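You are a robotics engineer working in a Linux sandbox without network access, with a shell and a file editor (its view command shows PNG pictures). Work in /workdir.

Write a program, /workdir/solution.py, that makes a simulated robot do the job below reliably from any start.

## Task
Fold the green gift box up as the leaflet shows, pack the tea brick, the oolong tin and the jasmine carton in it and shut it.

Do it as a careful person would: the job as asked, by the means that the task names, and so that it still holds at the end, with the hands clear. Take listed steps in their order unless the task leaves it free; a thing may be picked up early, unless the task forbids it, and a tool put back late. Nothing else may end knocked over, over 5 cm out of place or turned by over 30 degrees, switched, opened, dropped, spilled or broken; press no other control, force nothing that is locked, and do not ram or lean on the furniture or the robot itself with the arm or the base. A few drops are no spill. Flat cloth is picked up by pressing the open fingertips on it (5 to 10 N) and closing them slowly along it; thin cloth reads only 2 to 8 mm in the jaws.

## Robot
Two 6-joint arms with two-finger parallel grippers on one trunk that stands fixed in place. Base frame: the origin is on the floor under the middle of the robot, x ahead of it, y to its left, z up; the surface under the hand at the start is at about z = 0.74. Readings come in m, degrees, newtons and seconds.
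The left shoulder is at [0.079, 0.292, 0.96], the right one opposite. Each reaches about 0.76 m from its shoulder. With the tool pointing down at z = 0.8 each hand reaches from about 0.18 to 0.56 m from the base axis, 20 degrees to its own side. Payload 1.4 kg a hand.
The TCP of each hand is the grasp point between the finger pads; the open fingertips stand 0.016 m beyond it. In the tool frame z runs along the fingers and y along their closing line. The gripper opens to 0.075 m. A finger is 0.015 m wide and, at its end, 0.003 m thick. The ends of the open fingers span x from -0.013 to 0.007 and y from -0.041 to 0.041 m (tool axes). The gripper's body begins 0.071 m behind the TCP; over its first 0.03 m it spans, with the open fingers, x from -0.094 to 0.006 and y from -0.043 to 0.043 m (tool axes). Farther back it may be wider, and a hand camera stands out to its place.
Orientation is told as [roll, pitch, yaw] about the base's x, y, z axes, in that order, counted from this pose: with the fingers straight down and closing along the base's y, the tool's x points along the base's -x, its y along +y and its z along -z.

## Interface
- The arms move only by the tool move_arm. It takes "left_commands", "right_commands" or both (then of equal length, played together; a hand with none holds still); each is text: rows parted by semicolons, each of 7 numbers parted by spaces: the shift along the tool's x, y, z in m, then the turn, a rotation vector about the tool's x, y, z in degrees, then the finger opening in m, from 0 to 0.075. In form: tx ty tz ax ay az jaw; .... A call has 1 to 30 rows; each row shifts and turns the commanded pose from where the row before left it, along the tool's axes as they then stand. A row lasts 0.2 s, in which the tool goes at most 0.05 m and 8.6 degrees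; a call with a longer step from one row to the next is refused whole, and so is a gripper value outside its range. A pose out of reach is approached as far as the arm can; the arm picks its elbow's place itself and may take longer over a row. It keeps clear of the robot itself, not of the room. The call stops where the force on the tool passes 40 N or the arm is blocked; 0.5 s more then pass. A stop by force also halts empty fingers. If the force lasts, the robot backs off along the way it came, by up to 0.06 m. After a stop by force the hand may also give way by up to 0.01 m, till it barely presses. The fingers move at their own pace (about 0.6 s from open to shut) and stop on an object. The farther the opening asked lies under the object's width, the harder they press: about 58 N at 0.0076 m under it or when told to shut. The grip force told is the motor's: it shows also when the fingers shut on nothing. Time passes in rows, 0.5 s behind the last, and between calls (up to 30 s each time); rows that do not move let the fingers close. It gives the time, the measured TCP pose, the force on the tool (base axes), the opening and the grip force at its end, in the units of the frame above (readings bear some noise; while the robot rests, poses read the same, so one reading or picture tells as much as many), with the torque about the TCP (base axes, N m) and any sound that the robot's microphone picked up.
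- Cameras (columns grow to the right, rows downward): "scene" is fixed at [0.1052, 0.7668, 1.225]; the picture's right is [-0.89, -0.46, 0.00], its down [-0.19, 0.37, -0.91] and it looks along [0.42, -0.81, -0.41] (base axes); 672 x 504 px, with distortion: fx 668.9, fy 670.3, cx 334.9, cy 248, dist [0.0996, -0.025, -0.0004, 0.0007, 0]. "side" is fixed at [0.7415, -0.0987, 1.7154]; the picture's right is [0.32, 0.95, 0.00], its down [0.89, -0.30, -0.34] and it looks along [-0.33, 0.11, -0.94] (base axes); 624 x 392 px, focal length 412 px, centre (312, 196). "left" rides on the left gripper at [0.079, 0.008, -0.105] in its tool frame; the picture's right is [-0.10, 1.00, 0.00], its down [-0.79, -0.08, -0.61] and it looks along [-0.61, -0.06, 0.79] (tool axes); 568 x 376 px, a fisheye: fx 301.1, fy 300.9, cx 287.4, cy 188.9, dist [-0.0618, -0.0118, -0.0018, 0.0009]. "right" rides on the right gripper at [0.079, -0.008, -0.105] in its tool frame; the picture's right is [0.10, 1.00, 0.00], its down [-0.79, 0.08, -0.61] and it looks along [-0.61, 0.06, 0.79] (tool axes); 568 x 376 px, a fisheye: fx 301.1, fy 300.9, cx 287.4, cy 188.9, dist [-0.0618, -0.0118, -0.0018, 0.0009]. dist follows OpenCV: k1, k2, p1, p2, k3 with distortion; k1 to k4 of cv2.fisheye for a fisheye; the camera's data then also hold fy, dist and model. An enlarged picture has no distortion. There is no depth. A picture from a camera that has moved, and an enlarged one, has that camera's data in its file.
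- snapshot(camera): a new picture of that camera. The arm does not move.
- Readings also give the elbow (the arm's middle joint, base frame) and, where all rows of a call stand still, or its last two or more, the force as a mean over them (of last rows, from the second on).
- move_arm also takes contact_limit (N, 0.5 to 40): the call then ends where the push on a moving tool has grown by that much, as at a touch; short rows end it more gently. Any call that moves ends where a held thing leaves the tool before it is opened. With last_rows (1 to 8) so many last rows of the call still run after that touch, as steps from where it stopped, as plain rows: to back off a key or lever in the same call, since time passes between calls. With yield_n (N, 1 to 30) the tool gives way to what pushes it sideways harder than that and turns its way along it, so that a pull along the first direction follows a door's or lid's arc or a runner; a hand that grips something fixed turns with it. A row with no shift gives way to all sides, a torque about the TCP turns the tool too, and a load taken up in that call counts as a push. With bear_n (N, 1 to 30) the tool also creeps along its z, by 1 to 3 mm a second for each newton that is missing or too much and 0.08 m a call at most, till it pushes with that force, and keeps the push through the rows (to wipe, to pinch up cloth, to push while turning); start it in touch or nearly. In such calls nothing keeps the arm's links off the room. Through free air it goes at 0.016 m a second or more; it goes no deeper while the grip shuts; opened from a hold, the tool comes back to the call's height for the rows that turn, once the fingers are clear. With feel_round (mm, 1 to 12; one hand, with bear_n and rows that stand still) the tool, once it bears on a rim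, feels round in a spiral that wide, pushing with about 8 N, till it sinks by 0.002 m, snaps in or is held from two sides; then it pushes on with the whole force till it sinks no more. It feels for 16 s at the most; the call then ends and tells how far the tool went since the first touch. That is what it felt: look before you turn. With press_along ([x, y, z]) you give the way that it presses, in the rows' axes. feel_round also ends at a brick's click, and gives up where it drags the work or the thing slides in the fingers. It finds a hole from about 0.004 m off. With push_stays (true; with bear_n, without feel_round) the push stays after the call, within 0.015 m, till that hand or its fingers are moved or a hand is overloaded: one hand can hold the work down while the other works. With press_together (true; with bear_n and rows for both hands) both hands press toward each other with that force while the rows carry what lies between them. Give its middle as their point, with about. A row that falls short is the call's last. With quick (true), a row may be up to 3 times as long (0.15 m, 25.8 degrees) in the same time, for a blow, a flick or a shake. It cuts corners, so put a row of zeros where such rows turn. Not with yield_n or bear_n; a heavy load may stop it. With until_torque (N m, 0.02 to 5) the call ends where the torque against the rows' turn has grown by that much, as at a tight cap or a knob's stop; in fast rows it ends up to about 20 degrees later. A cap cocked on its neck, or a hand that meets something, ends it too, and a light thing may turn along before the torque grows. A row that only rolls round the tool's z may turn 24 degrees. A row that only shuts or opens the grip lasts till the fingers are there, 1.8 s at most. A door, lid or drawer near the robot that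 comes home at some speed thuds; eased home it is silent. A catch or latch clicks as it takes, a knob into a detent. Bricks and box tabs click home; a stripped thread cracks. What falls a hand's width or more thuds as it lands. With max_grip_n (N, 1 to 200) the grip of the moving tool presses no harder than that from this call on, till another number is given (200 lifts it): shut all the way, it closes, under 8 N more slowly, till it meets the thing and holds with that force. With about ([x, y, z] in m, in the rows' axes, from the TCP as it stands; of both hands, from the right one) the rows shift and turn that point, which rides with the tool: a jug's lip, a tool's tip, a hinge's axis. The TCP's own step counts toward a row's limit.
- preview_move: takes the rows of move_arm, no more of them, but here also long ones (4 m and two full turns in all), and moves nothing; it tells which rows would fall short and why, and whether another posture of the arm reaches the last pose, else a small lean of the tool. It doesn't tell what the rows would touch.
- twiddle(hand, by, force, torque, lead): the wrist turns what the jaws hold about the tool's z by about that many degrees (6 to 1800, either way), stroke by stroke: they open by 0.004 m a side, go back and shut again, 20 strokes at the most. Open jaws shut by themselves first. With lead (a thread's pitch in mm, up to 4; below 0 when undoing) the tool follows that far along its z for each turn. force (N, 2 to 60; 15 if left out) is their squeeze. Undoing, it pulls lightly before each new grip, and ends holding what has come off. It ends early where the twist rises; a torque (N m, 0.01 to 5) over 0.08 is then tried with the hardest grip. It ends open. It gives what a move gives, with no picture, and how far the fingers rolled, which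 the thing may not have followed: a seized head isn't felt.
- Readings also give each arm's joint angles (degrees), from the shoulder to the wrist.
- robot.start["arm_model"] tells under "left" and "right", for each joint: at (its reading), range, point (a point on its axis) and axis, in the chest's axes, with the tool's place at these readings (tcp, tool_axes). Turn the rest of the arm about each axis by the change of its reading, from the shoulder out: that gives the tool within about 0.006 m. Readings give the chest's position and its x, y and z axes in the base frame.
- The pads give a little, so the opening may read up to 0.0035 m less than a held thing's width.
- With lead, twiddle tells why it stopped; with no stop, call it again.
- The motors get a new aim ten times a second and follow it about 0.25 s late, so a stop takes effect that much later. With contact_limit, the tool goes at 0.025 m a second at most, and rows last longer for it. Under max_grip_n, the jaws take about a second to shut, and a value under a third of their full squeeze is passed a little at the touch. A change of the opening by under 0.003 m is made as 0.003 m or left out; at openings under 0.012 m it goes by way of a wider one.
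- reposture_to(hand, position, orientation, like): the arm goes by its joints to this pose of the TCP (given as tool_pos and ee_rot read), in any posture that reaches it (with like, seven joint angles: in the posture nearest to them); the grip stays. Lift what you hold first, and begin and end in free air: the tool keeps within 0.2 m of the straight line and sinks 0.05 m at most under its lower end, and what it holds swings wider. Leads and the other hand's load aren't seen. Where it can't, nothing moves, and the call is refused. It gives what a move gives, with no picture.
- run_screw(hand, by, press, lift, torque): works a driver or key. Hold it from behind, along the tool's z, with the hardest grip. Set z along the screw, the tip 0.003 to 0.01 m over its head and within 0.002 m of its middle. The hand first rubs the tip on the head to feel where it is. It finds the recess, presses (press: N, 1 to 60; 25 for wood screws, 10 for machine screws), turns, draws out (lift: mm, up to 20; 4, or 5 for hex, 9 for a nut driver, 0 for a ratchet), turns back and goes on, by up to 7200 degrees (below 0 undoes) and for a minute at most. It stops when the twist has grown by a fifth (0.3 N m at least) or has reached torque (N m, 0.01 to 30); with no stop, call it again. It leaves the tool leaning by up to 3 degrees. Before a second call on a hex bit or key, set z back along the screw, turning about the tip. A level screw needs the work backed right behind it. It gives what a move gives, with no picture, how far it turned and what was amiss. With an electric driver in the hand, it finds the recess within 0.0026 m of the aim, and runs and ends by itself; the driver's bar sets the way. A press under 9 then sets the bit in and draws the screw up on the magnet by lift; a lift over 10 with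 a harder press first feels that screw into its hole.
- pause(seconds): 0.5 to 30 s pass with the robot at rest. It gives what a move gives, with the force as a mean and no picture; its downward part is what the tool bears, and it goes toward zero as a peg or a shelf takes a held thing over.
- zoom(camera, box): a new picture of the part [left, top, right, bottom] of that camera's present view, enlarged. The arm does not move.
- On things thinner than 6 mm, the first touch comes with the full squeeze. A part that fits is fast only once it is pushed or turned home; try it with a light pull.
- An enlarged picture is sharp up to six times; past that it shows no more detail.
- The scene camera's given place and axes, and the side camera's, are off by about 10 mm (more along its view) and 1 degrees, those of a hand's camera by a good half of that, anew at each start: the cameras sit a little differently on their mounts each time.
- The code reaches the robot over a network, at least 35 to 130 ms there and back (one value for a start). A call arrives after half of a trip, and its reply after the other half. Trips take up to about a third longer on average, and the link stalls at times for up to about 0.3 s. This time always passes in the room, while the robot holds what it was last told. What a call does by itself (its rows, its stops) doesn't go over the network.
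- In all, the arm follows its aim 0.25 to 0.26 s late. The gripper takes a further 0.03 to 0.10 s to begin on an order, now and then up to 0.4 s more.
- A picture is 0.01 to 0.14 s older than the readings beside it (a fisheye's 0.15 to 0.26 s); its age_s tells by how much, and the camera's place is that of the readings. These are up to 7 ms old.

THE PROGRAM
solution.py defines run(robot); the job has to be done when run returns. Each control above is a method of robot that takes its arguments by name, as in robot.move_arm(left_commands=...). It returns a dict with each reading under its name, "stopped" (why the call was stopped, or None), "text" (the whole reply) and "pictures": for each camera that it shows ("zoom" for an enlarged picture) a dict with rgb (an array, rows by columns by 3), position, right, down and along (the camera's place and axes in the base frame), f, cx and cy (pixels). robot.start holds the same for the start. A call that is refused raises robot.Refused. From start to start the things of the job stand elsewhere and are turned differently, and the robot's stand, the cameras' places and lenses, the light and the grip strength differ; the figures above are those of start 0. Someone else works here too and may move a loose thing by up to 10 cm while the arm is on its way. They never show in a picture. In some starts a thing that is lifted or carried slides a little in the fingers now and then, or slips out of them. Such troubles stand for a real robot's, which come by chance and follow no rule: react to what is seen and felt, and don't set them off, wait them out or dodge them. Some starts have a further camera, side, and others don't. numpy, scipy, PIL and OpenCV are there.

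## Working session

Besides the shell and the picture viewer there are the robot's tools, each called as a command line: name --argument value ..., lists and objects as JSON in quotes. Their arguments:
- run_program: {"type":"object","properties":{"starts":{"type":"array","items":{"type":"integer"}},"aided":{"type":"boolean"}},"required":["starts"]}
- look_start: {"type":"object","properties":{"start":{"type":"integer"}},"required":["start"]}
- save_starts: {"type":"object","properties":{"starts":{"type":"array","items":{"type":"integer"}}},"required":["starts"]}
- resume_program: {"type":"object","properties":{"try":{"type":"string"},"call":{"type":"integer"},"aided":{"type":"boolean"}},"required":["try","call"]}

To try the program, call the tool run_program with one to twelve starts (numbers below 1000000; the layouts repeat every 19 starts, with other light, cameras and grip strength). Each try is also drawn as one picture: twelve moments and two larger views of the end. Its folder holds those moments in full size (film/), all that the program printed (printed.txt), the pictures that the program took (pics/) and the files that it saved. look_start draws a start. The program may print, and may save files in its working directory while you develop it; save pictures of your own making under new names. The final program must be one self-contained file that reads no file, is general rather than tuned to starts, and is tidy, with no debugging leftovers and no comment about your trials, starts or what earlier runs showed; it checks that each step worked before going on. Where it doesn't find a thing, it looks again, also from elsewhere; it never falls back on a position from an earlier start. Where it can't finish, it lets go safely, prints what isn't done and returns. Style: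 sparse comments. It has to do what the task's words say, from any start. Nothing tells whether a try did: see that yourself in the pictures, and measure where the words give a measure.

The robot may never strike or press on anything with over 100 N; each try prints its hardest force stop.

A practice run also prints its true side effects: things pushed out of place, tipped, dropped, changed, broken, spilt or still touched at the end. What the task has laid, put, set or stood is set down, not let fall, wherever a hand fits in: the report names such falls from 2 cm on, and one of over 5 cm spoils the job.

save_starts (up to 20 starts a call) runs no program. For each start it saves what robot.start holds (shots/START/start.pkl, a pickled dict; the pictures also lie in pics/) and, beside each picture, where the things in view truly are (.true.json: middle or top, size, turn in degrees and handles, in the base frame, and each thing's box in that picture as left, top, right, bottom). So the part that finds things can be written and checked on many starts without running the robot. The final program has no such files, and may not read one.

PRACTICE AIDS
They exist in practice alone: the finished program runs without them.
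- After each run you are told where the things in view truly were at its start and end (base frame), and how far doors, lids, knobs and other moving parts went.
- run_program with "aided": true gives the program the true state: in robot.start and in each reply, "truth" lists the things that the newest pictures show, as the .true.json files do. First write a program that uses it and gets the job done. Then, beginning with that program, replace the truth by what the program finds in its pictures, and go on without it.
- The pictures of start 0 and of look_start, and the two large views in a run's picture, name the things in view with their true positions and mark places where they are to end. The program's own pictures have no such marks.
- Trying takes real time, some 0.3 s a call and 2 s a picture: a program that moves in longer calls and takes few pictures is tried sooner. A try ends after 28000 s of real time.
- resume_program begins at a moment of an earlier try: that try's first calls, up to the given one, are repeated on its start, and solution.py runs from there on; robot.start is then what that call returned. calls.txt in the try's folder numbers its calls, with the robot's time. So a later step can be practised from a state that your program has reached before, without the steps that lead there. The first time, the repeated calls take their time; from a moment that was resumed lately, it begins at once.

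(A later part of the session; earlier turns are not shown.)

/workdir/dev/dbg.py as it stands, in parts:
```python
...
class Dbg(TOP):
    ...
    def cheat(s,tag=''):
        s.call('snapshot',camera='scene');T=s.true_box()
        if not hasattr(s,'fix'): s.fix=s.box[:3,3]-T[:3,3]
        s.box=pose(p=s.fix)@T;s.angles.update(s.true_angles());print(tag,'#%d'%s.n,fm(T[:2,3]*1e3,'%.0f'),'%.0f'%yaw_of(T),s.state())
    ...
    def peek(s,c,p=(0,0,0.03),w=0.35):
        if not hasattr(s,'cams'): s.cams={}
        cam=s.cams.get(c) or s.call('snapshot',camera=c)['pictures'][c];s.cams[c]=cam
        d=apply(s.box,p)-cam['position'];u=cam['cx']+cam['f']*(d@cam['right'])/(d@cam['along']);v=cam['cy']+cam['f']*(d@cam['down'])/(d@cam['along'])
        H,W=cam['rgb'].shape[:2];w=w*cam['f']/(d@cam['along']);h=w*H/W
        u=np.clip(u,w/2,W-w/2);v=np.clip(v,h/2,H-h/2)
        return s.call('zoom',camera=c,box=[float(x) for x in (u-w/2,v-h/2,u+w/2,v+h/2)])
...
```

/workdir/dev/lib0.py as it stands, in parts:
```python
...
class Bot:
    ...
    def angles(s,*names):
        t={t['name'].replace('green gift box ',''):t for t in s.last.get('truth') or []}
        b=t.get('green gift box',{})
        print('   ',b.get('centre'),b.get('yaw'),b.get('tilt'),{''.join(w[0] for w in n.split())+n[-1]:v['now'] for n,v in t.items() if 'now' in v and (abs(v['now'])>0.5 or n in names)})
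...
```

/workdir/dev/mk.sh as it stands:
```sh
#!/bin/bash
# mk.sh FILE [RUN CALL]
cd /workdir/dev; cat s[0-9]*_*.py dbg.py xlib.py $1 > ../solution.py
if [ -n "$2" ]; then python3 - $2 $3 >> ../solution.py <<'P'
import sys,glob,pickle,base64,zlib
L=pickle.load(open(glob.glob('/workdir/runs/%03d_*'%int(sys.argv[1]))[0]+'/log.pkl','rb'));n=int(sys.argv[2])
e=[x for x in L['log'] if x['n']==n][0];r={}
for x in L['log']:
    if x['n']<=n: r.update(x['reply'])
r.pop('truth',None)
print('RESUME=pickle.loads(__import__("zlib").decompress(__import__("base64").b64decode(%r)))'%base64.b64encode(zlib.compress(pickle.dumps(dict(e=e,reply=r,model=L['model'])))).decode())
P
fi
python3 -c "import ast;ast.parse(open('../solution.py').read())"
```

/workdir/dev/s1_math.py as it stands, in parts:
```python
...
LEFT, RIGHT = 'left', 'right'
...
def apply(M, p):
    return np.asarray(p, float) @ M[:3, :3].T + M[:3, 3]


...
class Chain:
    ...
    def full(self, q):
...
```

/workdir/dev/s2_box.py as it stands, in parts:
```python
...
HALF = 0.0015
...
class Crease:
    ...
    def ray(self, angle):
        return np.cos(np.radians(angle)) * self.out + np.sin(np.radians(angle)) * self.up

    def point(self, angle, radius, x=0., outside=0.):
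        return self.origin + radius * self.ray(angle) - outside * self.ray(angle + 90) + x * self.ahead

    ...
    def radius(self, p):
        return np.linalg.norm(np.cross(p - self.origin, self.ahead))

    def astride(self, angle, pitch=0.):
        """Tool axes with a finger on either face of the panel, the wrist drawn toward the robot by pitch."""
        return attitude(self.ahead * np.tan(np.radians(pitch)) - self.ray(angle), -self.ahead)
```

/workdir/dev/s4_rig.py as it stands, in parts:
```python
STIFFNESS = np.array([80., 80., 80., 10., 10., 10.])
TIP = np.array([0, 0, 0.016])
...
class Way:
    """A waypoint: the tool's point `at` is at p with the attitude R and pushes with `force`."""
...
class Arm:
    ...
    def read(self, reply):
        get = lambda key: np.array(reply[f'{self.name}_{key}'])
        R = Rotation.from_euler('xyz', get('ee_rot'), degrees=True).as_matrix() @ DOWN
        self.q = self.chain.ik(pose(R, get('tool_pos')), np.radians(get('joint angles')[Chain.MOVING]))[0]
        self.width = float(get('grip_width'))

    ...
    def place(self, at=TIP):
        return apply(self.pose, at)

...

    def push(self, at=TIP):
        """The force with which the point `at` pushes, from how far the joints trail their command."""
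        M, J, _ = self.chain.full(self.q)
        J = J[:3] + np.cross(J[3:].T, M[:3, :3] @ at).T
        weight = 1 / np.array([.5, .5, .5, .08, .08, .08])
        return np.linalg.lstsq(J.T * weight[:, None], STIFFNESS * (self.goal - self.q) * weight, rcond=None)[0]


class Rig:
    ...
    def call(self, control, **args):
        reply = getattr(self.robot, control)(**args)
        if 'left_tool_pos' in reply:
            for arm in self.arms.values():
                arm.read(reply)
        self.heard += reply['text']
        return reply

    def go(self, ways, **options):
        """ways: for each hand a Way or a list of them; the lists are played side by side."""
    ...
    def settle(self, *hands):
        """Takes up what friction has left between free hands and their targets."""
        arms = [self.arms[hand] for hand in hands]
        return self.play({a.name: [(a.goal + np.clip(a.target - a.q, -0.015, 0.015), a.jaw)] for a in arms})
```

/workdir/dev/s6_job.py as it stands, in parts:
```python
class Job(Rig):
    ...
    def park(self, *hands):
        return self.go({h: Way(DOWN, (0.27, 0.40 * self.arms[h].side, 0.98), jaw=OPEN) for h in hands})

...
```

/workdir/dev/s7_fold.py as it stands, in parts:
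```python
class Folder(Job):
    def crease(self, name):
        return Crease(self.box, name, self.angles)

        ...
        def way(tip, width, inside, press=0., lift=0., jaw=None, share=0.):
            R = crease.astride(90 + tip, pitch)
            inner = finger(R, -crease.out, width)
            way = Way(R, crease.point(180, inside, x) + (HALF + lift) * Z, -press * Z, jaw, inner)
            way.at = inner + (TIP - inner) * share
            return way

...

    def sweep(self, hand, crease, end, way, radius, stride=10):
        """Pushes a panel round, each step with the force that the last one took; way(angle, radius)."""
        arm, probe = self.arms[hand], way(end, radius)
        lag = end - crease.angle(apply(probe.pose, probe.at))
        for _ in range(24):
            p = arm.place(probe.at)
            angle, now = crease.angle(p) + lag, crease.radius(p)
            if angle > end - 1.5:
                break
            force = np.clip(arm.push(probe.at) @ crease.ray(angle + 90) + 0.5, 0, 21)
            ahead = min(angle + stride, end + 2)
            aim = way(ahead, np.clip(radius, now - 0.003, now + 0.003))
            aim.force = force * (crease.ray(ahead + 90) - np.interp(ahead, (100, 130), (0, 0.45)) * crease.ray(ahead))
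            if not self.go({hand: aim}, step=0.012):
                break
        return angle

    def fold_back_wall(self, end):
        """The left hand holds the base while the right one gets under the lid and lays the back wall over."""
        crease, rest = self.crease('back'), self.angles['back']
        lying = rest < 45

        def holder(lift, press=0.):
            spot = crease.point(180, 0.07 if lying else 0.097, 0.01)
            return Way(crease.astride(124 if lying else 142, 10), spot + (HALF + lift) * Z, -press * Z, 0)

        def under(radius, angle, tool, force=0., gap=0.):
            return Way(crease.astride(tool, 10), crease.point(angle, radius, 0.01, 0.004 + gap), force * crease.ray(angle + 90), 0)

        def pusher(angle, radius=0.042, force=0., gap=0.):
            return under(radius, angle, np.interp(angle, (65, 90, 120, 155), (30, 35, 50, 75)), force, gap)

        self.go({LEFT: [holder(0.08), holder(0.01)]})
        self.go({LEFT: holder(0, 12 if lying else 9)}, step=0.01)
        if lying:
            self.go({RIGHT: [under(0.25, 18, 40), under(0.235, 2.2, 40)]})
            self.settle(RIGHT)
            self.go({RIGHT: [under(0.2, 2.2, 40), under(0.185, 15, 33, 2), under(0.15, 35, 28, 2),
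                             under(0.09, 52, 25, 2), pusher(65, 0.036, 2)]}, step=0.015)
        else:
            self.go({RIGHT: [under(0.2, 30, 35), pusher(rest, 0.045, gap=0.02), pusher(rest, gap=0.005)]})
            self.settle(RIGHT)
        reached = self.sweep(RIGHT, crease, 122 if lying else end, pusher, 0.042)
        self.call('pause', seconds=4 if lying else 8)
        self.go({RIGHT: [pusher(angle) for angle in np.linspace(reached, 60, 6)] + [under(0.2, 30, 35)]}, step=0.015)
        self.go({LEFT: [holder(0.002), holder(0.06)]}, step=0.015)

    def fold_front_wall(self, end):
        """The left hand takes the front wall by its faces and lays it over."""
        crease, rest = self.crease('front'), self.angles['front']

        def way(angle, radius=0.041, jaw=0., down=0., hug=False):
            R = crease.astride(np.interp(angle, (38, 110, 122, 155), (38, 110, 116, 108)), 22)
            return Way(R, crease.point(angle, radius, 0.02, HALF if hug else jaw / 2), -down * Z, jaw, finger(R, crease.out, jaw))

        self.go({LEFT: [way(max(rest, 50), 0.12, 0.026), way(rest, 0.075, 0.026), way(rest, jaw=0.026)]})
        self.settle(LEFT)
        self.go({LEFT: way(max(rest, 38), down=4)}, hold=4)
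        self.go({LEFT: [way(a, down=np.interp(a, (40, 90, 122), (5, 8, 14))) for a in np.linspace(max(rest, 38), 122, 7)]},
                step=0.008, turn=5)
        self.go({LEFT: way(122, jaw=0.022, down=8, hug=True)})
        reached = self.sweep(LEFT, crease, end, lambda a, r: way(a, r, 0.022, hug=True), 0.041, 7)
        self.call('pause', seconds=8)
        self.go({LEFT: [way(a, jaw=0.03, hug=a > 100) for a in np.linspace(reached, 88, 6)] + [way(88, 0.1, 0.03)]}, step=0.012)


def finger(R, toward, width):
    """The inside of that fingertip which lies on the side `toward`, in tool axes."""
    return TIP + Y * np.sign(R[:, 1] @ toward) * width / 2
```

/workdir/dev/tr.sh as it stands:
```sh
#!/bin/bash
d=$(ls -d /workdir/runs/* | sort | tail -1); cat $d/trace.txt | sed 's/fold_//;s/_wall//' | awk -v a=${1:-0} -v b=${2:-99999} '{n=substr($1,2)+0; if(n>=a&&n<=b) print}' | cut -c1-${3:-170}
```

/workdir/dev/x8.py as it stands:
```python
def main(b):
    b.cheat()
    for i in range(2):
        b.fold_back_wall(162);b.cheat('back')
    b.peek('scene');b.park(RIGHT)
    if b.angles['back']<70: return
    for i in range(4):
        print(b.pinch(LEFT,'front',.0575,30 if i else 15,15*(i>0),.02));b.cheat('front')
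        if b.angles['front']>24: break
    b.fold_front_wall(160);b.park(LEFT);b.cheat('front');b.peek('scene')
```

```bash
/workdir/dev/tr.sh
```

```text
#91 back:647 l -12 -16 16 f -0 1 -1 g0 | tuck=12
#92 back:648 l -4 -25 -3 f -0 2 -12 g0 | tuck=12
#93 back:650 r -8 290 8 f -0 -1 -0 g0 | tuck=12
#94 back:651 r -9 288 6 f 0 -0 0 g0 | tuck=12
#95 back:652 r -14 77 52 f -1 -10 -6 g0 | back=67 tuck=13
#96 back:657 r -8 55 59 f 2 -0 1 g0 | back=90 tuck=13
#97 back:657 r -9 43 58 f 0 -0 -1 g0 | back=102 tuck=13
#98 back:657 r -9 31 54 f -0 -0 -1 g0 | back=115 tuck=13
#99 back:657 r -9 24 51 f 0 0 -1 g0 | back=122 tuck=13
#101 back:659 r -7 227 93 f 1 2 2 g0 | back=66 tuck=13
#102 back:660 l -8 -17 58 f 0 -1 2 g0 | back=66 tuck=13
#104 back:647 l -11 -42 14 f 0 -0 0 g0 | back=66 tuck=13
#105 back:648 l -5 -48 -3 f -1 2 -8 g0 | back=66 tuck=13
#106 back:655 r -7 79 37 f -0 -0 -0 g0 | back=66 tuck=13
#107 back:656 r -11 79 38 f 0 -0 -0 g0 | back=66 tuck=13
#108 back:657 r -9 71 39 f 0 0 0 g0 | back=70 tuck=13
#109 back:657 r -8 67 39 f 0 -0 0 g0 | back=76 tuck=13
#110 back:657 r -8 62 39 f 0 0 1 g0 | back=82
#111 back:657 r -9 58 39 f 0 -0 1 g0 | back=88
#112 back:657 r -8 54 38 f 0 -1 1 g0 | back=94
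#113 back:657 r -6 51 36 f 0 -1 0 g0 | back=99
#114 back:657 r -7 49 32 f 0 -2 -0 g0 | back=102
#115 back:657 r -7 48 29 f 0 -3 -0 g0 | back=105
#116 back:657 r -7 48 27 f -0 -4 -2 g0 | back=106
#117 back:657 r -6 49 22 f 0 -4 -2 g0 | back=108
#118 back:657 r -5 51 17 f 0 -4 -2 g0 | back=107
#119 back:657 r -5 53 14 f 0 -4 -1 g0 | back=102
#120 back:657 r -5 55 13 f -0 -4 -1 g0 | back=94
#121 back:657 r -5 55 13 f -0 -4 1 g0 | back=94
#122 back:657 r -5 55 13 f -0 -4 0 g0 | back=94
#123 back:657 r -5 55 13 f -0 -4 0 g0 | back=93
#124 back:657 r -5 55 13 f 0 -3 1 g0 | back=92
#125 back:657 r -5 56 13 f -0 -4 1 g0 | back=90
#126 back:657 r -6 56 14 f -0 -4 1 g0 | back=90
#127 back:657 r -6 56 14 f -0 -4 1 g0 | back=89
#128 back:657 r -6 56 14 f -0 -4 1 g0 | back=89
#129 back:657 r -6 56 14 f -0 -4 1 g0 | back=89
#130 back:657 r -6 56 14 f -0 -3 1 g0 | back=89
#131 back:657 r -6 56 14 f -0 -3 1 g0 | back=89
#133 back:659 r -8 228 96 f -0 1 1 g0 | back=66 tuck=13
#134 back:660 l -12 -43 62 f 0 -1 0 g0 | back=66 tuck=13
#138 park:512 r 121 390 240 f 0 0 0 g75 | back=66
```

```bash
cd /workdir/dev; python3 - <<'E'
s=open('s7_fold.py').read()
a=s.index("    def sweep(");b=s.index("    def fold_back_wall(")
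s=s[:a]+'''    def sweep(self, hand, crease, start, end, way, force=0., inward=0., stride=10):
        """Pushes a panel round along way(angle), harder wherever it lags, and tells how far it got."""
        arm, angle = self.arms[hand], start
        for _ in range(20):
            asked = min(angle + stride, end + 1)
            aim, normal = way(asked), crease.ray(asked + 90)
            aim.force = force * (normal - inward * crease.ray(asked))
            if not self.go({hand: aim}, step=0.012):
                break
            lag = (apply(aim.pose, aim.at) - arm.place(aim.at)) @ normal
            angle = asked - np.degrees(lag / crease.radius(arm.place(aim.at)))
            if angle > end - 1.5 or arm.push(aim.at) @ normal > 20:
                break
            force = max(force + min(lag / arm.give(normal, aim.at), 4), 0)
        return angle

'''+s[b:]
s=s.replace("np.interp(angle, (65, 90, 120, 155), (30, 35, 50, 75))","np.interp(angle, (65, 110, 155), (28, 32, 68))")
s=s.replace("def pusher(angle, radius=0.042","def pusher(angle, radius=0.046")
s=s.replace("self.sweep(RIGHT, crease, 122 if lying else end, pusher, 0.042)","self.sweep(RIGHT, crease, max(rest, 70), 122 if lying else end, pusher)")
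s=s.replace("self.sweep(LEFT, crease, end, lambda a, r: way(a, r, 0.022, hug=True), 0.041, 7)","self.sweep(LEFT, crease, 122, end, lambda a: way(a, jaw=0.022, hug=True), 5, 0.3, 7)")
open('s7_fold.py','w').write(s)
s=open('s4_rig.py').read()
s=s.replace('''    def push(self, at=TIP):
        """The force with which the point `at` pushes, from how far the joints trail their command."""
        M, J, _ = self.chain.full(self.q)
        J = J[:3] + np.cross(J[3:].T, M[:3, :3] @ at).T
        weight = 1 / np.array([.5, .5, .5, .08, .08, .08])
        return np.linalg.lstsq(J.T * weight[:, None], STIFFNESS * (self.goal - self.q) * weight, rcond=None)[0]
''','''    def levers(self, at):
        M, J, _ = self.chain.full(self.q)
        return J[:3].T + np.cross(J[3:].T, M[:3, :3] @ at)

    def give(self, direction, at):
        """How far the point `at` gives way for each newton along this direction."""
        return ((self.levers(at) @ direction) ** 2 / STIFFNESS).sum()

    def push(self, at=TIP):
        """The force with which the point `at` pushes, from how far the joints trail their command."""
        weight = 1 / np.array([.5, .5, .5, .08, .08, .08])
        return np.linalg.lstsq(self.levers(at) * weight[:, None], STIFFNESS * (self.goal - self.q) * weight, rcond=None)[0]
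''')
open('s4_rig.py','w').write(s)
s=open('x8.py').read()
s=s.replace("range(2)","range(1)")
open('x8.py','w').write(s)
E
./mk.sh x8.py 35 103; python3 dry.py 80;python3 dry.py 20
```

```text
dry: 3 lines []
dry: 3 lines []
```

resume_program --try "035_start1" --call 103 --aided true

```text
start 1: the program ran to its end; ended at 355 s after 77 calls; force stops 0; side effects: none; picture: runs/036_start1/film.png
truly, at the start (base frame, m): green gift box middle [0.416, -0.169, 0.741], turned 175.0 degrees; tea brick middle [0.422, 0.198, 0.75], turned -94.0 degrees; green gift box inside top [0.415, -0.173, 0.743], turned 175.0 degrees; oolong tin middle [0.396, 0.279, 0.751], turned -149.0 degrees; jasmine carton middle [0.462, -0.5, 0.751], turned 97.0 degrees; green gift box right back ear middle [0.296, -0.241, 0.741], turned to 0.0 degrees (shut 90.0, open 0.0); green gift box right outer wall middle [0.294, -0.159, 0.741], turned to -0.0 degrees (shut 90.0, open 0.0); green gift box back wall middle [0.409, -0.252, 0.741], turned to -0.0 degrees (shut 90.0, open 0.0); green gift box right lid wing middle [0.299, -0.325, 0.741], turned to 0.0 degrees (shut 90.0, open 0.0); green gift box right wall top middle [0.261, -0.156, 0.741], turned to 0.0 degrees (shut 90.0, open 0.0); green gift box right inner wall middle [0.23, -0.153, 0.741], turned to 0.0 degrees (shut 90.0, open 0.0); green gift box lid middle [0.402, -0.333, 0.741], turned to -0.0 degrees (shut 90.0, open 0.0); green gift box right front ear middle [0.309, -0.078, 0.741], turned to -0.0 degrees (shut 90.0, open 0.0); green gift box front wall middle [0.423, -0.087, 0.741], turned to 0.0 degrees (shut 90.0, open 0.0); green gift box tuck flap middle [0.395, -0.41, 0.741], turned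 to -0.0 degrees (shut 90.0, open 0.0); green gift box left back ear middle [0.522, -0.26, 0.741], turned to 0.0 degrees (shut 90.0, open 0.0)
truly, at the end (base frame, m): green gift box middle [0.388, -0.047, 0.741], turned 179.0 degrees; tea brick middle [0.422, 0.198, 0.75], turned -94.0 degrees; green gift box inside top [0.388, -0.051, 0.743], turned 179.0 degrees; oolong tin middle [0.396, 0.279, 0.751], turned -149.0 degrees; jasmine carton middle [0.462, -0.5, 0.751], turned 97.0 degrees; green gift box tuck flap middle [0.386, -0.133, 0.927], turned to 9.8 degrees (shut 90.0, open 0.0); green gift box right lid wing middle [0.283, -0.12, 0.851], turned to 0.2 degrees (shut 90.0, open 0.0); green gift box lid middle [0.386, -0.122, 0.85], turned to -0.7 degrees (shut 90.0, open 0.0); green gift box right back ear middle [0.275, -0.113, 0.767], turned to -23.0 degrees (shut 90.0, open 0.0); green gift box left lid wing middle [0.49, -0.124, 0.851], turned to 0.2 degrees (shut 90.0, open 0.0); green gift box back wall middle [0.387, -0.107, 0.77], turned to 79.5 degrees (shut 90.0, open 0.0); green gift box left back ear middle [0.498, -0.118, 0.767], turned to -23.0 degrees (shut 90.0, open 0.0); green gift box right outer wall middle [0.266, -0.045, 0.742], turned to 0.0 degrees (shut 90.0, open 0.0); green gift box right wall top middle [0.233, -0.044, 0.742], turned to -0.0 degrees (shut 90.0, open 0.0); green gift box right inner wall middle [0.201, -0.043, 0.742], turned to -0.0 degrees (shut 90.0, open 0.0); green gift box right front ear middle [0.276, 0.024, 0.765], turned to 0.0 degrees (shut 90.0, open 0.0)
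truly, parts that move: green gift box right back ear turns from 90 (shut) to 0 (open) degrees: 0 at the start, -54.5 to 0.1 on the way, -23 at the end; green gift box right outer wall turns from 90 (shut) to 0 (open) degrees: -0 at the start, -0 to 0.3 on the way, 0 at the end; green gift box back wall turns from 90 (shut) to 0 (open) degrees: -0 at the start, -0 to 153.7 on the way, 79.5 at the end; green gift box right lid wing turns from 90 (shut) to 0 (open) degrees: 0 at the start, 0 to 0.3 on the way, 0.2 at the end; green gift box right wall top turns from 90 (shut) to 0 (open) degrees: 0 at the start, 0 to 0 on the way, -0 at the end; green gift box right inner wall turns from 90 (shut) to 0 (open) degrees: 0 at the start, 0 to 0 on the way, -0 at the end; green gift box lid turns from 90 (shut) to 0 (open) degrees: -0 at the start, -12 to 0.4 on the way, -0.7 at the end; green gift box right front ear turns from 90 (shut) to 0 (open) degrees: -0 at the start, -0 to -0 on the way, 0 at the end
 #104 386 -3 -179 back=66 tuck=13
back #126 386 -3 -179 back=92 Lbe=-29 tuck=10
True
front #139 387 -5 -178 back=91 front=3 Lbe=-29 tuck=10
True
front #149 387 -8 -179 back=77 front=14 Lbe=-26 tuck=10
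True
front #159 388 -9 -179 back=76 front=22 Lbe=-25 tuck=10
True
front #169 390 -9 -180 back=76 front=29 Lbe=-24
front #179 388 -47 179 back=80 Lbe=-23 Rbe=-23 tuck=10
```

```bash
/workdir/dev/tr.sh
```

```text
#105 back:652 l -10 -40 15 f 0 -1 1 g0 | back=66 tuck=13
#106 back:653 l -5 -48 -3 f -0 1 -8 g0 | back=66 tuck=13
#107 back:660 r -7 80 39 f 0 1 0 g0 | back=66 tuck=13
#108 back:661 r -9 80 40 f 0 2 0 g0 | back=66 tuck=13
#109 back:662 r -7 68 43 f 0 -0 0 g0 | back=76 tuck=13
#110 back:662 r -7 61 43 f 0 0 1 g0 | back=84
#111 back:662 r -6 54 43 f -0 -1 0 g0 | back=93
#112 back:662 r -6 47 43 f -0 -1 -0 g0 | back=102
#113 back:662 r -8 39 42 f 0 -1 -0 g0 | back=112
#114 back:662 r -8 33 39 f 0 -1 -1 g0 | back=122
#115 back:662 r -8 26 35 f 0 -1 -1 g0 | back=133 tuck=13
#116 back:662 r -8 24 32 f -1 -3 -4 g0 | back=136 Lbe=-2 Rbe=-2 tuck=13
#117 back:662 r -8 23 31 f -1 -5 -7 g0 | back=138 Lbe=-6 Rbe=-6 tuck=13
#118 back:662 r -8 21 29 f -1 -6 -9 g0 | back=141 Lbe=-12 Rbe=-12 tuck=13
#119 back:662 r -8 20 27 f -1 -6 -12 g0 | back=143 Lbe=-18 Rbe=-18 tuck=13
#120 back:662 r -7 18 25 f -1 -7 -15 g0 | back=146 Lbe=-25 lid=-2 Rbe=-25 tuck=12
#121 back:662 r -7 18 23 f -1 -8 -18 g0 | back=148 Lbe=-30 lid=-5 Rbe=-30 tuck=11
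#122 back:662 r -7 17 22 f -1 -8 -20 g0 | back=150 Lbe=-37 lid=-7 Rbe=-37 tuck=11
#124 back:664 r -7 226 95 f 1 2 1 g0 | back=92 Lbe=-29 Rbe=-29
#125 back:665 l -12 -43 61 f 0 -1 0 g0 | back=92 Lbe=-29 tuck=10
#129 park:518 r 121 390 238 f 0 0 2 g75 | back=92 Lbe=-29 tuck=10
#130 pinch:606 l -22 -80 7 f 0 -0 -1 g75 | back=92 Lbe=-29
#131 pinch:607 l -20 -81 6 f 0 -0 -1 g75 | back=92 Lbe=-29
#132 pinch:608 l -18 -88 -6 f 0 -3 -20 g75 | back=92 Lbe=-29
#133 pinch:609 l -17 -85 -6 f -0 -2 -20 g62 | BOX -1 -2 -0 y0 t0 back=91 Lbe=-29
#134 pinch:612 l -17 -83 1 f -0 -3 -18 g60 | BOX -1 -2 -0 y0 t0 back=91 front=12 Lbe=-29
#135 pinch:612 l -17 -84 4 f -0 -2 -18 g54 | BOX -1 -2 -0 y0 t0 back=91 front=17 Lbe=-29
#137 pinch:617 l -17 -93 10 f -0 1 -1 g75 | back=91 front=3 Lbe=-29
#138 pinch:618 l -19 -81 77 f -0 -0 2 g75 | BOX -1 2 -0 y1 t0 back=91 front=3 Lbe=-29 tuck=10
#140 pinch:606 l -21 -80 7 f -0 0 -1 g75 | back=91 front=3 Lbe=-29
#141 pinch:607 l -21 -81 6 f -0 0 -2 g75 | back=91 front=3 Lbe=-29
#142 pinch:608 l -14 -89 -4 f 0 -3 -21 g75 | back=91 front=3 Lbe=-29
#143 pinch:609 l -13 -86 -4 f -0 -2 -21 g61 | BOX -0 -4 1 y0 t0 back=90 front=3 Lbe=-29
#144 pinch:612 l -14 -83 2 f -1 -3 -19 g60 | BOX -0 -4 -0 y0 t0 back=90 front=14 Lbe=-29
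#145 pinch:612 l -13 -80 12 f -1 -2 -18 g53 | BOX -0 -4 1 y0 t0 back=77 front=34 Lbe=-29 lid=-3 Rbe=-29
#147 pinch:617 l -16 -88 21 f -1 1 -1 g75 | BOX -0 -3 1 y0 t0 back=77 front=14 Lbe=-28 lid=-2 Rbe=-28
#148 pinch:618 l -18 -82 80 f 0 -0 1 g75 | BOX 0 3 -0 y-1 t0 back=77 front=14 Lbe=-26 tuck=10
#150 pinch:606 l -20 -80 7 f -0 0 -1 g75 | back=77 front=14 Lbe=-26
#151 pinch:607 l -21 -80 6 f 0 0 -1 g75 | back=77 front=14 Lbe=-26
#152 pinch:608 l -11 -90 -5 f 0 -3 -21 g75 | back=77 front=14 Lbe=-26 Rbe=-26
#153 pinch:609 l -13 -87 -4 f -0 -2 -21 g59 | BOX -0 -4 -0 y0 t0 back=77 front=14 Lbe=-26 Rbe=-26
#154 pinch:612 l -12 -85 3 f -0 -3 -19 g54 | BOX -0 -4 -0 y0 t0 back=77 front=26 Lbe=-26 Rbe=-26
#155 pinch:612 l -12 -79 12 f -1 -2 -19 g52 | BOX -0 -4 1 y0 t0 back=76 front=46 Lbe=-26 lid=-2 Rbe=-26
#157 pinch:617 l -14 -89 21 f -1 1 -2 g75 | BOX -0 -4 1 y0 t0 back=76 front=22 Lbe=-26 lid=-2 Rbe=-26
#158 pinch:618 l -20 -83 80 f 0 -0 1 g75 | back=76 front=22 Lbe=-25 tuck=10
#160 pinch:606 l -22 -80 9 f -0 0 -2 g75 | back=76 front=22 Lbe=-25
#161 pinch:607 l -20 -82 4 f 0 0 -1 g75 | back=76 front=22 Lbe=-25
#162 pinch:608 l -13 -88 -4 f 0 -3 -21 g75 | back=76 front=22 Lbe=-25 Rbe=-25
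#163 pinch:609 l -12 -85 -4 f -0 -2 -21 g57 | BOX -0 -4 1 y0 t0 back=76 front=22 Lbe=-25 Rbe=-25
#164 pinch:612 l -12 -84 2 f -0 -3 -19 g50 | BOX -0 -4 -0 y0 t0 back=76 front=35 Lbe=-25 Rbe=-25
#165 pinch:612 l -12 -77 11 f -1 -2 -19 g49 | BOX -0 -4 1 y0 t0 back=76 front=56 Lbe=-25 lid=-2 Rbe=-25
#167 pinch:617 l -15 -89 22 f -1 1 -2 g75 | BOX -0 -4 1 y0 t0 back=76 front=29 Lbe=-25 lid=-2 Rbe=-25
#168 pinch:618 l -20 -82 79 f 0 -0 2 g75 | BOX -2 0 -0 y-1 t0 back=76 front=29 Lbe=-24
#170 front:675 l -18 -90 21 f -1 2 -1 g26 | back=76 front=29 Lbe=-24
#171 front:676 l -21 -88 21 f -1 2 -1 g26 | back=76 front=29 Lbe=-24
#172 front:677 l -20 -89 22 f 1 -1 -3 g2 | back=77 front=37 Lbe=-24
#173 front:678 l -19 -31 36 f -0 -0 -14 g2 | BOX -1 2 2 y1 t1 back=68 front=116 Lbe=-24 lid=-4 Rbe=-24
#174 front:680 l -16 -25 19 f 0 1 -4 g19 | BOX 1 34 1 y0 t0 back=73 front=90 Lbe=-20 Rbe=-20
#175 front:681 l -17 -4 12 f 0 1 1 g22 | BOX 2 56 1 y-1 t0 back=75 front=85 Lbe=-22 Rbe=-22
#177 front:683 l -18 -57 96 f 1 -0 2 g30 | BOX 2 38 -0 y-1 t0 back=80 front=57 tuck=10
#178 park:518 l 119 -413 238 f -0 0 2 g75 | BOX 2 38 -0 y-1 t0 back=80 Lbe=-23 Rbe=-23 tuck=10
```

```bash
cd /workdir/dev; cat > x9.py <<'E'
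def main(b):
    b.cheat();c=b.crease('back')
    def holder(lift,press=0.): return Way(c.astride(112,10),c.point(180,.05,.01)+(HALF+lift)*Z,-press*Z,0)
    def pusher(a,r=.046,gap=0.): return Way(c.astride(30,10),c.point(a,r,.01,.004+gap),jaw=0)
    b.go({LEFT:[holder(.1),holder(.01)]});b.go({LEFT:holder(0,10)},step=.01)
    b.go({RIGHT:[pusher(30,.2),pusher(70,gap=.02),pusher(70)]})
    for e in (88,96,106):
        b.sweep(RIGHT,c,75,e,pusher);b.cheat('at');b.go({RIGHT:pusher(65)},step=.008);b.cheat('rest')
    b.call('pause',seconds=20);b.cheat('later')
    b.go({RIGHT:pusher(30,.2)});b.go({LEFT:[holder(.002),holder(.04)]},step=.015)
    for t in (80,72,64):
        b.go({LEFT:Way(c.astride(100,10),c.point(t,.1,.01,-.004)+0*Z,jaw=0) if 0 else Way(c.astride(135,10),c.point(t,.09,.01,-.004),jaw=0)},step=.008);b.cheat('back to')
        b.go({LEFT:Way(c.astride(135,10),c.point(110,.09,.01,-.004),jaw=0)},step=.008);b.cheat('rest')
E
./mk.sh x9.py 36 169; python3 dry.py
```

```text
dry: 15 lines []
```

resume_program --try "036_start1" --call 169 --aided true

```text
start 1: the program ran to its end; ended at 385 s after 38 calls; force stops 0; side effects: none; picture: runs/037_start1/film.png
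truly, at the start (base frame, m): green gift box middle [0.416, -0.169, 0.741], turned 175.0 degrees; tea brick middle [0.422, 0.198, 0.75], turned -94.0 degrees; green gift box inside top [0.415, -0.173, 0.743], turned 175.0 degrees; oolong tin middle [0.396, 0.279, 0.751], turned -149.0 degrees; jasmine carton middle [0.462, -0.5, 0.751], turned 97.0 degrees; green gift box right back ear middle [0.296, -0.241, 0.741], turned to 0.0 degrees (shut 90.0, open 0.0); green gift box right outer wall middle [0.294, -0.159, 0.741], turned to -0.0 degrees (shut 90.0, open 0.0); green gift box back wall middle [0.409, -0.252, 0.741], turned to -0.0 degrees (shut 90.0, open 0.0); green gift box right lid wing middle [0.299, -0.325, 0.741], turned to 0.0 degrees (shut 90.0, open 0.0); green gift box right wall top middle [0.261, -0.156, 0.741], turned to 0.0 degrees (shut 90.0, open 0.0); green gift box right inner wall middle [0.23, -0.153, 0.741], turned to 0.0 degrees (shut 90.0, open 0.0); green gift box lid middle [0.402, -0.333, 0.741], turned to -0.0 degrees (shut 90.0, open 0.0); green gift box right front ear middle [0.309, -0.078, 0.741], turned to -0.0 degrees (shut 90.0, open 0.0); green gift box front wall middle [0.423, -0.087, 0.741], turned to 0.0 degrees (shut 90.0, open 0.0); green gift box tuck flap middle [0.395, -0.41, 0.741], turned to -0.0 degrees (shut 90.0, open 0.0); green gift box left back ear middle [0.522, -0.26, 0.741], turned to 0.0 degrees (shut 90.0, open 0.0)
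truly, at the end (base frame, m): green gift box middle [0.394, -0.023, 0.741], turned 176.0 degrees; tea brick middle [0.422, 0.198, 0.75], turned -94.0 degrees; green gift box inside top [0.394, -0.027, 0.743], turned 176.0 degrees; oolong tin middle [0.396, 0.279, 0.751], turned -149.0 degrees; jasmine carton middle [0.462, -0.5, 0.751], turned 97.0 degrees; green gift box lid middle [0.388, -0.102, 0.849], turned to -1.2 degrees (shut 90.0, open 0.0); green gift box back wall middle [0.389, -0.083, 0.77], turned to 77.4 degrees (shut 90.0, open 0.0); green gift box front wall middle [0.4, 0.056, 0.756], turned to 29.4 degrees (shut 90.0, open 0.0); green gift box tuck flap middle [0.387, -0.116, 0.925], turned to 9.9 degrees (shut 90.0, open 0.0); green gift box left lid wing middle [0.491, -0.11, 0.85], turned to 0.2 degrees (shut 90.0, open 0.0); green gift box right lid wing middle [0.285, -0.094, 0.85], turned to 0.2 degrees (shut 90.0, open 0.0); green gift box left back ear middle [0.5, -0.101, 0.766], turned to -24.0 degrees (shut 90.0, open 0.0); green gift box right back ear middle [0.277, -0.084, 0.766], turned to -24.0 degrees (shut 90.0, open 0.0); green gift box left outer wall middle [0.516, -0.032, 0.742], turned to 0.0 degrees (shut 90.0, open 0.0); green gift box right outer wall middle [0.272, -0.014, 0.742], turned to 0.1 degrees (shut 90.0, open 0.0); green gift box left front ear middle [0.513, 0.046, 0.755], turned to 0.1 degrees (shut 90.0, open 0.0)
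truly, parts that move: green gift box right back ear turns from 90 (shut) to 0 (open) degrees: 0 at the start, -54.5 to 0.1 on the way, -24 at the end; green gift box right outer wall turns from 90 (shut) to 0 (open) degrees: -0 at the start, -0 to 0.3 on the way, 0.1 at the end; green gift box back wall turns from 90 (shut) to 0 (open) degrees: -0 at the start, -0 to 153.7 on the way, 77.4 at the end; green gift box right lid wing turns from 90 (shut) to 0 (open) degrees: 0 at the start, 0 to 0.2 on the way, 0.2 at the end; green gift box right wall top turns from 90 (shut) to 0 (open) degrees: 0 at the start, 0 to 0 on the way, -0 at the end; green gift box right inner wall turns from 90 (shut) to 0 (open) degrees: 0 at the start, 0 to 0 on the way, 0 at the end; green gift box lid turns from 90 (shut) to 0 (open) degrees: -0 at the start, -12 to 0.4 on the way, -1.2 at the end; green gift box right front ear turns from 90 (shut) to 0 (open) degrees: -0 at the start, -0 to -0 on the way, 0 at the end
 #170 390 -9 -180 back=76 front=29 Lbe=-24
at #176 390 -9 -180 back=87 front=29 Lbe=-24 Rbe=-24
rest #178 390 -9 -180 back=87 front=29 Lbe=-24 Rbe=-24
at #182 390 -9 -180 back=94 front=29 Lbe=-24 Rbe=-24
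rest #184 390 -9 -180 back=92 front=29 Lbe=-24 Rbe=-24
at #189 390 -9 -180 back=104 front=29 Lbe=-24 Rbe=-24
rest #191 390 -9 -180 back=92 front=29 Lbe=-24 Rbe=-24
later #193 390 -9 -180 back=92 front=29 Lbe=-24 Rbe=-24
back to #197 390 -12 -180 back=85 front=29 Lbe=-24 Rbe=-24 tuck=10
rest #199 390 -12 -180 back=85 front=29 Lbe=-24 Rbe=-24 tuck=10
back to #201 390 -13 -180 back=79 front=29 Lbe=-24 Rbe=-24 tuck=10
rest #203 390 -13 -180 back=79 front=29 Lbe=-24 Rbe=-24 tuck=10
back to #205 394 -23 176 back=77 front=29 Lbe=-24 Rbe=-24 tuck=10
rest #207 394 -23 176 back=77 front=29 Lbe=-24 Rbe=-24 tuck=10
```

```bash
cd /workdir/dev
python3 - <<'E'
s=open('s7_fold.py').read()
a=s.index("    def fold_front_wall(");b=s.index("def finger(R")
s=s[:a]+'''    def fold_front_wall(self, end):
        """The left hand takes the front wall by its faces and lays it over; the right one keeps the box from sliding."""
        crease, back, rest = self.crease('front'), self.crease('back'), self.angles['front']

        def way(angle, radius=0.043, jaw=0., down=0., hug=False):
            R = crease.astride(np.interp(angle, (38, 118, 150), (38, 118, 100)), 22)
            return Way(R, crease.point(angle, radius, 0.015, HALF if hug else jaw / 2), -down * Z, jaw, finger(R, crease.out, jaw))

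        def stop(gap, lift, press=0.):
            return Way(back.astride(33, 10), back.point(0, 0.005 + gap, 0.015) + lift * Z, -press * Z, 0)

        self.go({LEFT: [way(max(rest, 50), 0.12, 0.026), way(rest, 0.075, 0.026), way(rest, jaw=0.026)],
                 RIGHT: [stop(0.12, 0.1), stop(0.03, 0.02), stop(0.006, 0.006)]})
        self.settle(LEFT, RIGHT)
        self.go({LEFT: way(max(rest, 38), down=4), RIGHT: stop(0.003, 0, 7)}, hold=4)
        self.go({LEFT: [way(a, down=np.interp(a, (40, 90, 118), (5, 8, 12))) for a in np.linspace(max(rest, 38), 118, 7)]},
                step=0.008, turn=5)
        reached = self.sweep(LEFT, crease, 118, end, lambda a: way(a, 0.045, 0.022, hug=True), 3, 0.25)
        self.call('pause', seconds=8)
        self.go({LEFT: [way(a, jaw=0.03, hug=a > 100) for a in np.linspace(reached, 88, 6)] + [way(88, 0.1, 0.03)]}, step=0.012)
        self.go({RIGHT: [stop(0.006, 0.006), stop(0.12, 0.1)]})


'''+s[b:]
open('s7_fold.py','w').write(s)
E
cat > x8.py <<'E'
def main(b):
    b.cheat()
    b.fold_front_wall(162);b.park(LEFT,RIGHT);b.cheat('front');b.peek('scene')
E
./mk.sh x8.py 36 159; python3 dry.py 22
```

```text
dry: 3 lines []
```

resume_program --try "036_start1" --call 159 --aided true

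```text
start 1: the program ran to its end; ended at 345 s after 21 calls; force stops 0; side effects: none; picture: runs/038_start1/film.png
truly, at the start (base frame, m): green gift box middle [0.416, -0.169, 0.741], turned 175.0 degrees; tea brick middle [0.422, 0.198, 0.75], turned -94.0 degrees; green gift box inside top [0.415, -0.173, 0.743], turned 175.0 degrees; oolong tin middle [0.396, 0.279, 0.751], turned -149.0 degrees; jasmine carton middle [0.462, -0.5, 0.751], turned 97.0 degrees; green gift box right back ear middle [0.296, -0.241, 0.741], turned to 0.0 degrees (shut 90.0, open 0.0); green gift box right outer wall middle [0.294, -0.159, 0.741], turned to -0.0 degrees (shut 90.0, open 0.0); green gift box back wall middle [0.409, -0.252, 0.741], turned to -0.0 degrees (shut 90.0, open 0.0); green gift box right lid wing middle [0.299, -0.325, 0.741], turned to 0.0 degrees (shut 90.0, open 0.0); green gift box right wall top middle [0.261, -0.156, 0.741], turned to 0.0 degrees (shut 90.0, open 0.0); green gift box right inner wall middle [0.23, -0.153, 0.741], turned to 0.0 degrees (shut 90.0, open 0.0); green gift box lid middle [0.402, -0.333, 0.741], turned to -0.0 degrees (shut 90.0, open 0.0); green gift box right front ear middle [0.309, -0.078, 0.741], turned to -0.0 degrees (shut 90.0, open 0.0); green gift box front wall middle [0.423, -0.087, 0.741], turned to 0.0 degrees (shut 90.0, open 0.0); green gift box tuck flap middle [0.395, -0.41, 0.741], turned to -0.0 degrees (shut 90.0, open 0.0); green gift box left back ear middle [0.522, -0.26, 0.741], turned to 0.0 degrees (shut 90.0, open 0.0)
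truly, at the end (base frame, m): green gift box middle [0.389, -0.017, 0.741], turned -179.0 degrees; tea brick middle [0.422, 0.198, 0.75], turned -94.0 degrees; green gift box inside top [0.389, -0.021, 0.743], turned -179.0 degrees; oolong tin middle [0.396, 0.279, 0.751], turned -149.0 degrees; jasmine carton middle [0.462, -0.5, 0.751], turned 97.0 degrees; green gift box tuck flap middle [0.391, -0.096, 0.928], turned to 9.8 degrees (shut 90.0, open 0.0); green gift box right lid wing middle [0.287, -0.09, 0.851], turned to 0.2 degrees (shut 90.0, open 0.0); green gift box lid middle [0.39, -0.088, 0.851], turned to -0.6 degrees (shut 90.0, open 0.0); green gift box right back ear middle [0.279, -0.086, 0.767], turned to -22.2 degrees (shut 90.0, open 0.0); green gift box left lid wing middle [0.494, -0.086, 0.851], turned to 0.2 degrees (shut 90.0, open 0.0); green gift box back wall middle [0.39, -0.075, 0.77], turned to 81.4 degrees (shut 90.0, open 0.0); green gift box right front ear middle [0.274, 0.049, 0.766], turned to 0.0 degrees (shut 90.0, open 0.0); green gift box front wall middle [0.388, 0.051, 0.767], turned to 60.6 degrees (shut 90.0, open 0.0); green gift box left back ear middle [0.502, -0.082, 0.767], turned to -22.2 degrees (shut 90.0, open 0.0)
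truly, parts that move: green gift box right back ear turns from 90 (shut) to 0 (open) degrees: 0 at the start, -54.5 to 0.1 on the way, -22.2 at the end; green gift box right outer wall turns from 90 (shut) to 0 (open) degrees: -0 at the start, -0 to 0.3 on the way, 0.1 at the end; green gift box back wall turns from 90 (shut) to 0 (open) degrees: -0 at the start, -0 to 153.7 on the way, 81.4 at the end; green gift box right lid wing turns from 90 (shut) to 0 (open) degrees: 0 at the start, 0 to 0.2 on the way, 0.2 at the end; green gift box right wall top turns from 90 (shut) to 0 (open) degrees: 0 at the start, 0 to 0 on the way, -0 at the end; green gift box right inner wall turns from 90 (shut) to 0 (open) degrees: 0 at the start, 0 to 0 on the way, 0 at the end; green gift box lid turns from 90 (shut) to 0 (open) degrees: -0 at the start, -12 to 0.4 on the way, -0.6 at the end; green gift box right front ear turns from 90 (shut) to 0 (open) degrees: -0 at the start, -0 to -0 on the way, 0 at the end
 #160 388 -9 -179 back=76 front=22 Lbe=-25 tuck=10
front #178 389 -17 -179 back=81 front=61 Lbe=-22 Rbe=-22 tuck=10
```

```bash
/workdir/dev/tr.sh
```

```text
#161 front:678 l -14 -92 16 f -0 1 -1 g26 r -15 64 9 f 1 1 0 g0 | back=76 front=22 Lbe=-25 Rbe=-25
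#162 front:680 l -15 -91 16 f -1 1 -2 g26 r -14 65 7 f 1 1 0 g0 | back=76 front=22 Lbe=-25 Rbe=-25
#163 front:681 l -15 -90 22 f 1 -2 -2 g2 r -12 66 -1 f -1 -3 -7 g0 | back=78 front=36 Lbe=-25 Rbe=-25
#164 front:682 l -13 -31 36 f -0 -1 -11 g2 | BOX -1 1 2 y1 t2 back=65 front=118 Lbe=-25 lid=-4 Rbe=-25
#165 front:684 l -12 -21 30 f -0 2 -1 g22 | BOX 0 10 2 y1 t1 back=67 front=111 Lbe=-21 lid=-2 Rbe=-21
#166 front:684 l -12 -19 28 f -0 3 -3 g22 | BOX 0 10 1 y1 t1 back=71 front=111 Lbe=-22 lid=-2 Rbe=-22
#167 front:684 l -12 -20 25 f 0 3 -3 g22 | BOX 0 10 1 y1 t1 back=72 front=110 Lbe=-22 lid=-2 Rbe=-22
#168 front:684 l -11 -22 22 f 1 4 -3 g22 | BOX 0 10 1 y1 t1 back=72 front=110 Lbe=-22 lid=-2 Rbe=-22
#169 front:684 l -11 -22 19 f 0 4 -4 g23 | BOX 0 10 1 y1 t1 back=72 front=109 Lbe=-22 lid=-2 Rbe=-22
#170 front:684 l -9 -24 16 f 0 4 -4 g23 | BOX 0 10 2 y1 t1 back=72 front=107 Lbe=-22 lid=-2 Rbe=-22
#171 front:684 l -8 -26 11 f 1 4 -4 g23 | BOX 0 10 2 y1 t1 back=73 front=106 Lbe=-22 lid=-2 Rbe=-22
#172 front:684 l -7 -27 7 f 0 4 -5 g23 | BOX 0 10 2 y1 t1 back=73 front=106 Lbe=-22 lid=-2 Rbe=-22
#173 front:684 l -7 -28 5 f 0 3 -6 g22 | BOX 0 10 2 y1 t1 back=73 front=106 Lbe=-22 lid=-2 Rbe=-22
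#175 front:686 l -14 -58 97 f 1 -0 2 g30 | BOX -1 8 -0 y0 t0 back=81 front=61 Lbe=-22 Rbe=-22
#176 front:687 r -11 179 97 f 1 1 1 g0 | BOX -1 8 -0 y0 t0 back=81 front=61 Lbe=-22 tuck=10
#177 park:518 l 107 -416 239 f 0 0 1 g75 r 123 383 237 f 0 0 3 g75 | BOX -1 8 -0 y0 t0 back=81 front=61 Lbe=-22 Rbe=-22 tuck=10
```

```bash
cd /workdir/dev; python3 - <<'E'
s=open('s7_fold.py').read()
a=s.index("    def fold_front_wall(");b=s.index("def finger(R")
s=s[:a]+'''    def fold_front_wall(self, end):
        """The left hand takes the front wall by its faces and lays it over; the right one keeps the box from sliding."""
        crease, back, rest = self.crease('front'), self.crease('back'), self.angles['front']

        def grip(angle, radius=0.043, jaw=0., down=0.):
            return Way(crease.astride(max(angle, 38), 22), crease.point(angle, radius, 0.015), -down * Z, jaw)

        def pusher(angle, tool=None, jaw=0.03):
            R = crease.astride(tool or np.interp(angle, (120, 155), (95, 72)), 22)
            return Way(R, crease.point(angle, 0.046, 0.015, 0.002), jaw=jaw, at=finger(R, crease.out, jaw))

        def stop(gap, lift, force=(0, 0, 0)):
            return Way(back.astride(33, 10), back.point(0, 0.004 + gap, 0.015) + lift * Z, force, 0)

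        self.go({LEFT: [grip(max(rest, 50), 0.12, 0.026), grip(rest, 0.075, 0.026), grip(rest, jaw=0.026)],
                 RIGHT: [stop(0.12, 0.1), stop(0.03, 0.02), stop(0.008, 0.004)]})
        self.settle(LEFT, RIGHT)
        self.go({LEFT: grip(max(rest, 38), down=4)}, hold=4)
        self.go({LEFT: [grip(a, down=np.interp(a, (40, 90, 118), (5, 8, 12))) for a in np.linspace(max(rest, 38), 118, 7)]},
                step=0.008, turn=5)
        self.go({RIGHT: [stop(0, 0.002, -2 * back.out), stop(0, 0, -3 * back.out - 6 * Z)]}, step=0.005)
        self.go({LEFT: [pusher(120, 116, 0.012), pusher(120, 116, 0.012), pusher(122)]}, turn=5)
        reached = self.sweep(LEFT, crease, 122, end, pusher, 1.5, 0.15)
        self.call('pause', seconds=8)
        self.go({LEFT: [pusher(a) for a in np.linspace(reached, 95, 5)] + [grip(90, jaw=0.03), grip(90, 0.1, 0.03)]}, step=0.012)
        self.go({RIGHT: [stop(0.006, 0.006), stop(0.12, 0.1)]})


'''+s[b:]
open('s7_fold.py','w').write(s)
E
./mk.sh x8.py 36 159; python3 dry.py 22
```

```text
dry: 3 lines []
```

resume_program --try "036_start1" --call 159 --aided true

```text
start 1: the program ran to its end; ended at 351 s after 24 calls; force stops 0; side effects: none; picture: runs/039_start1/film.png
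truly, at the start (base frame, m): green gift box middle [0.416, -0.169, 0.741], turned 175.0 degrees; tea brick middle [0.422, 0.198, 0.75], turned -94.0 degrees; green gift box inside top [0.415, -0.173, 0.743], turned 175.0 degrees; oolong tin middle [0.396, 0.279, 0.751], turned -149.0 degrees; jasmine carton middle [0.462, -0.5, 0.751], turned 97.0 degrees; green gift box right back ear middle [0.296, -0.241, 0.741], turned to 0.0 degrees (shut 90.0, open 0.0); green gift box right outer wall middle [0.294, -0.159, 0.741], turned to -0.0 degrees (shut 90.0, open 0.0); green gift box back wall middle [0.409, -0.252, 0.741], turned to -0.0 degrees (shut 90.0, open 0.0); green gift box right lid wing middle [0.299, -0.325, 0.741], turned to 0.0 degrees (shut 90.0, open 0.0); green gift box right wall top middle [0.261, -0.156, 0.741], turned to 0.0 degrees (shut 90.0, open 0.0); green gift box right inner wall middle [0.23, -0.153, 0.741], turned to 0.0 degrees (shut 90.0, open 0.0); green gift box lid middle [0.402, -0.333, 0.741], turned to -0.0 degrees (shut 90.0, open 0.0); green gift box right front ear middle [0.309, -0.078, 0.741], turned to -0.0 degrees (shut 90.0, open 0.0); green gift box front wall middle [0.423, -0.087, 0.741], turned to 0.0 degrees (shut 90.0, open 0.0); green gift box tuck flap middle [0.395, -0.41, 0.741], turned to -0.0 degrees (shut 90.0, open 0.0); green gift box left back ear middle [0.522, -0.26, 0.741], turned to 0.0 degrees (shut 90.0, open 0.0)
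truly, at the end (base frame, m): green gift box middle [0.388, -0.022, 0.741], turned 177.0 degrees; tea brick middle [0.422, 0.198, 0.75], turned -94.0 degrees; green gift box inside top [0.388, -0.026, 0.743], turned 177.0 degrees; oolong tin middle [0.396, 0.279, 0.751], turned -149.0 degrees; jasmine carton middle [0.462, -0.5, 0.751], turned 97.0 degrees; green gift box tuck flap middle [0.382, -0.114, 0.925], turned to 9.8 degrees (shut 90.0, open 0.0); green gift box right lid wing middle [0.28, -0.094, 0.85], turned to 0.2 degrees (shut 90.0, open 0.0); green gift box lid middle [0.383, -0.1, 0.849], turned to -0.9 degrees (shut 90.0, open 0.0); green gift box right back ear middle [0.272, -0.084, 0.766], turned to -24.0 degrees (shut 90.0, open 0.0); green gift box left lid wing middle [0.486, -0.106, 0.85], turned to 0.2 degrees (shut 90.0, open 0.0); green gift box back wall middle [0.384, -0.082, 0.77], turned to 77.5 degrees (shut 90.0, open 0.0); green gift box right front ear middle [0.279, 0.046, 0.769], turned to -17.0 degrees (shut 90.0, open 0.0); green gift box left back ear middle [0.495, -0.097, 0.766], turned to -23.4 degrees (shut 90.0, open 0.0)
truly, parts that move: green gift box right back ear turns from 90 (shut) to 0 (open) degrees: 0 at the start, -25.1 to 0 on the way, -24 at the end; green gift box right outer wall turns from 90 (shut) to 0 (open) degrees: -0 at the start, -0 to 0.2 on the way, 0 at the end; green gift box back wall turns from 90 (shut) to 0 (open) degrees: -0 at the start, -0 to 77.5 on the way, 77.5 at the end; green gift box right lid wing turns from 90 (shut) to 0 (open) degrees: 0 at the start, 0 to 0.2 on the way, 0.2 at the end; green gift box right wall top turns from 90 (shut) to 0 (open) degrees: 0 at the start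, 0 to 0 on the way, 0 at the end; green gift box right inner wall turns from 90 (shut) to 0 (open) degrees: 0 at the start, 0 to 0 on the way, 0 at the end; green gift box lid turns from 90 (shut) to 0 (open) degrees: -0 at the start, -4.1 to -0 on the way, -0.9 at the end; green gift box right front ear turns from 90 (shut) to 0 (open) degrees: -0 at the start, -35.3 to -0 on the way, -17 at the end
 #160 388 -9 -179 back=76 front=22 Lbe=-25 tuck=10
front #181 388 -22 177 back=78 Lbe=-23 Rbe=-24 Rfe=-17 tuck=10
```

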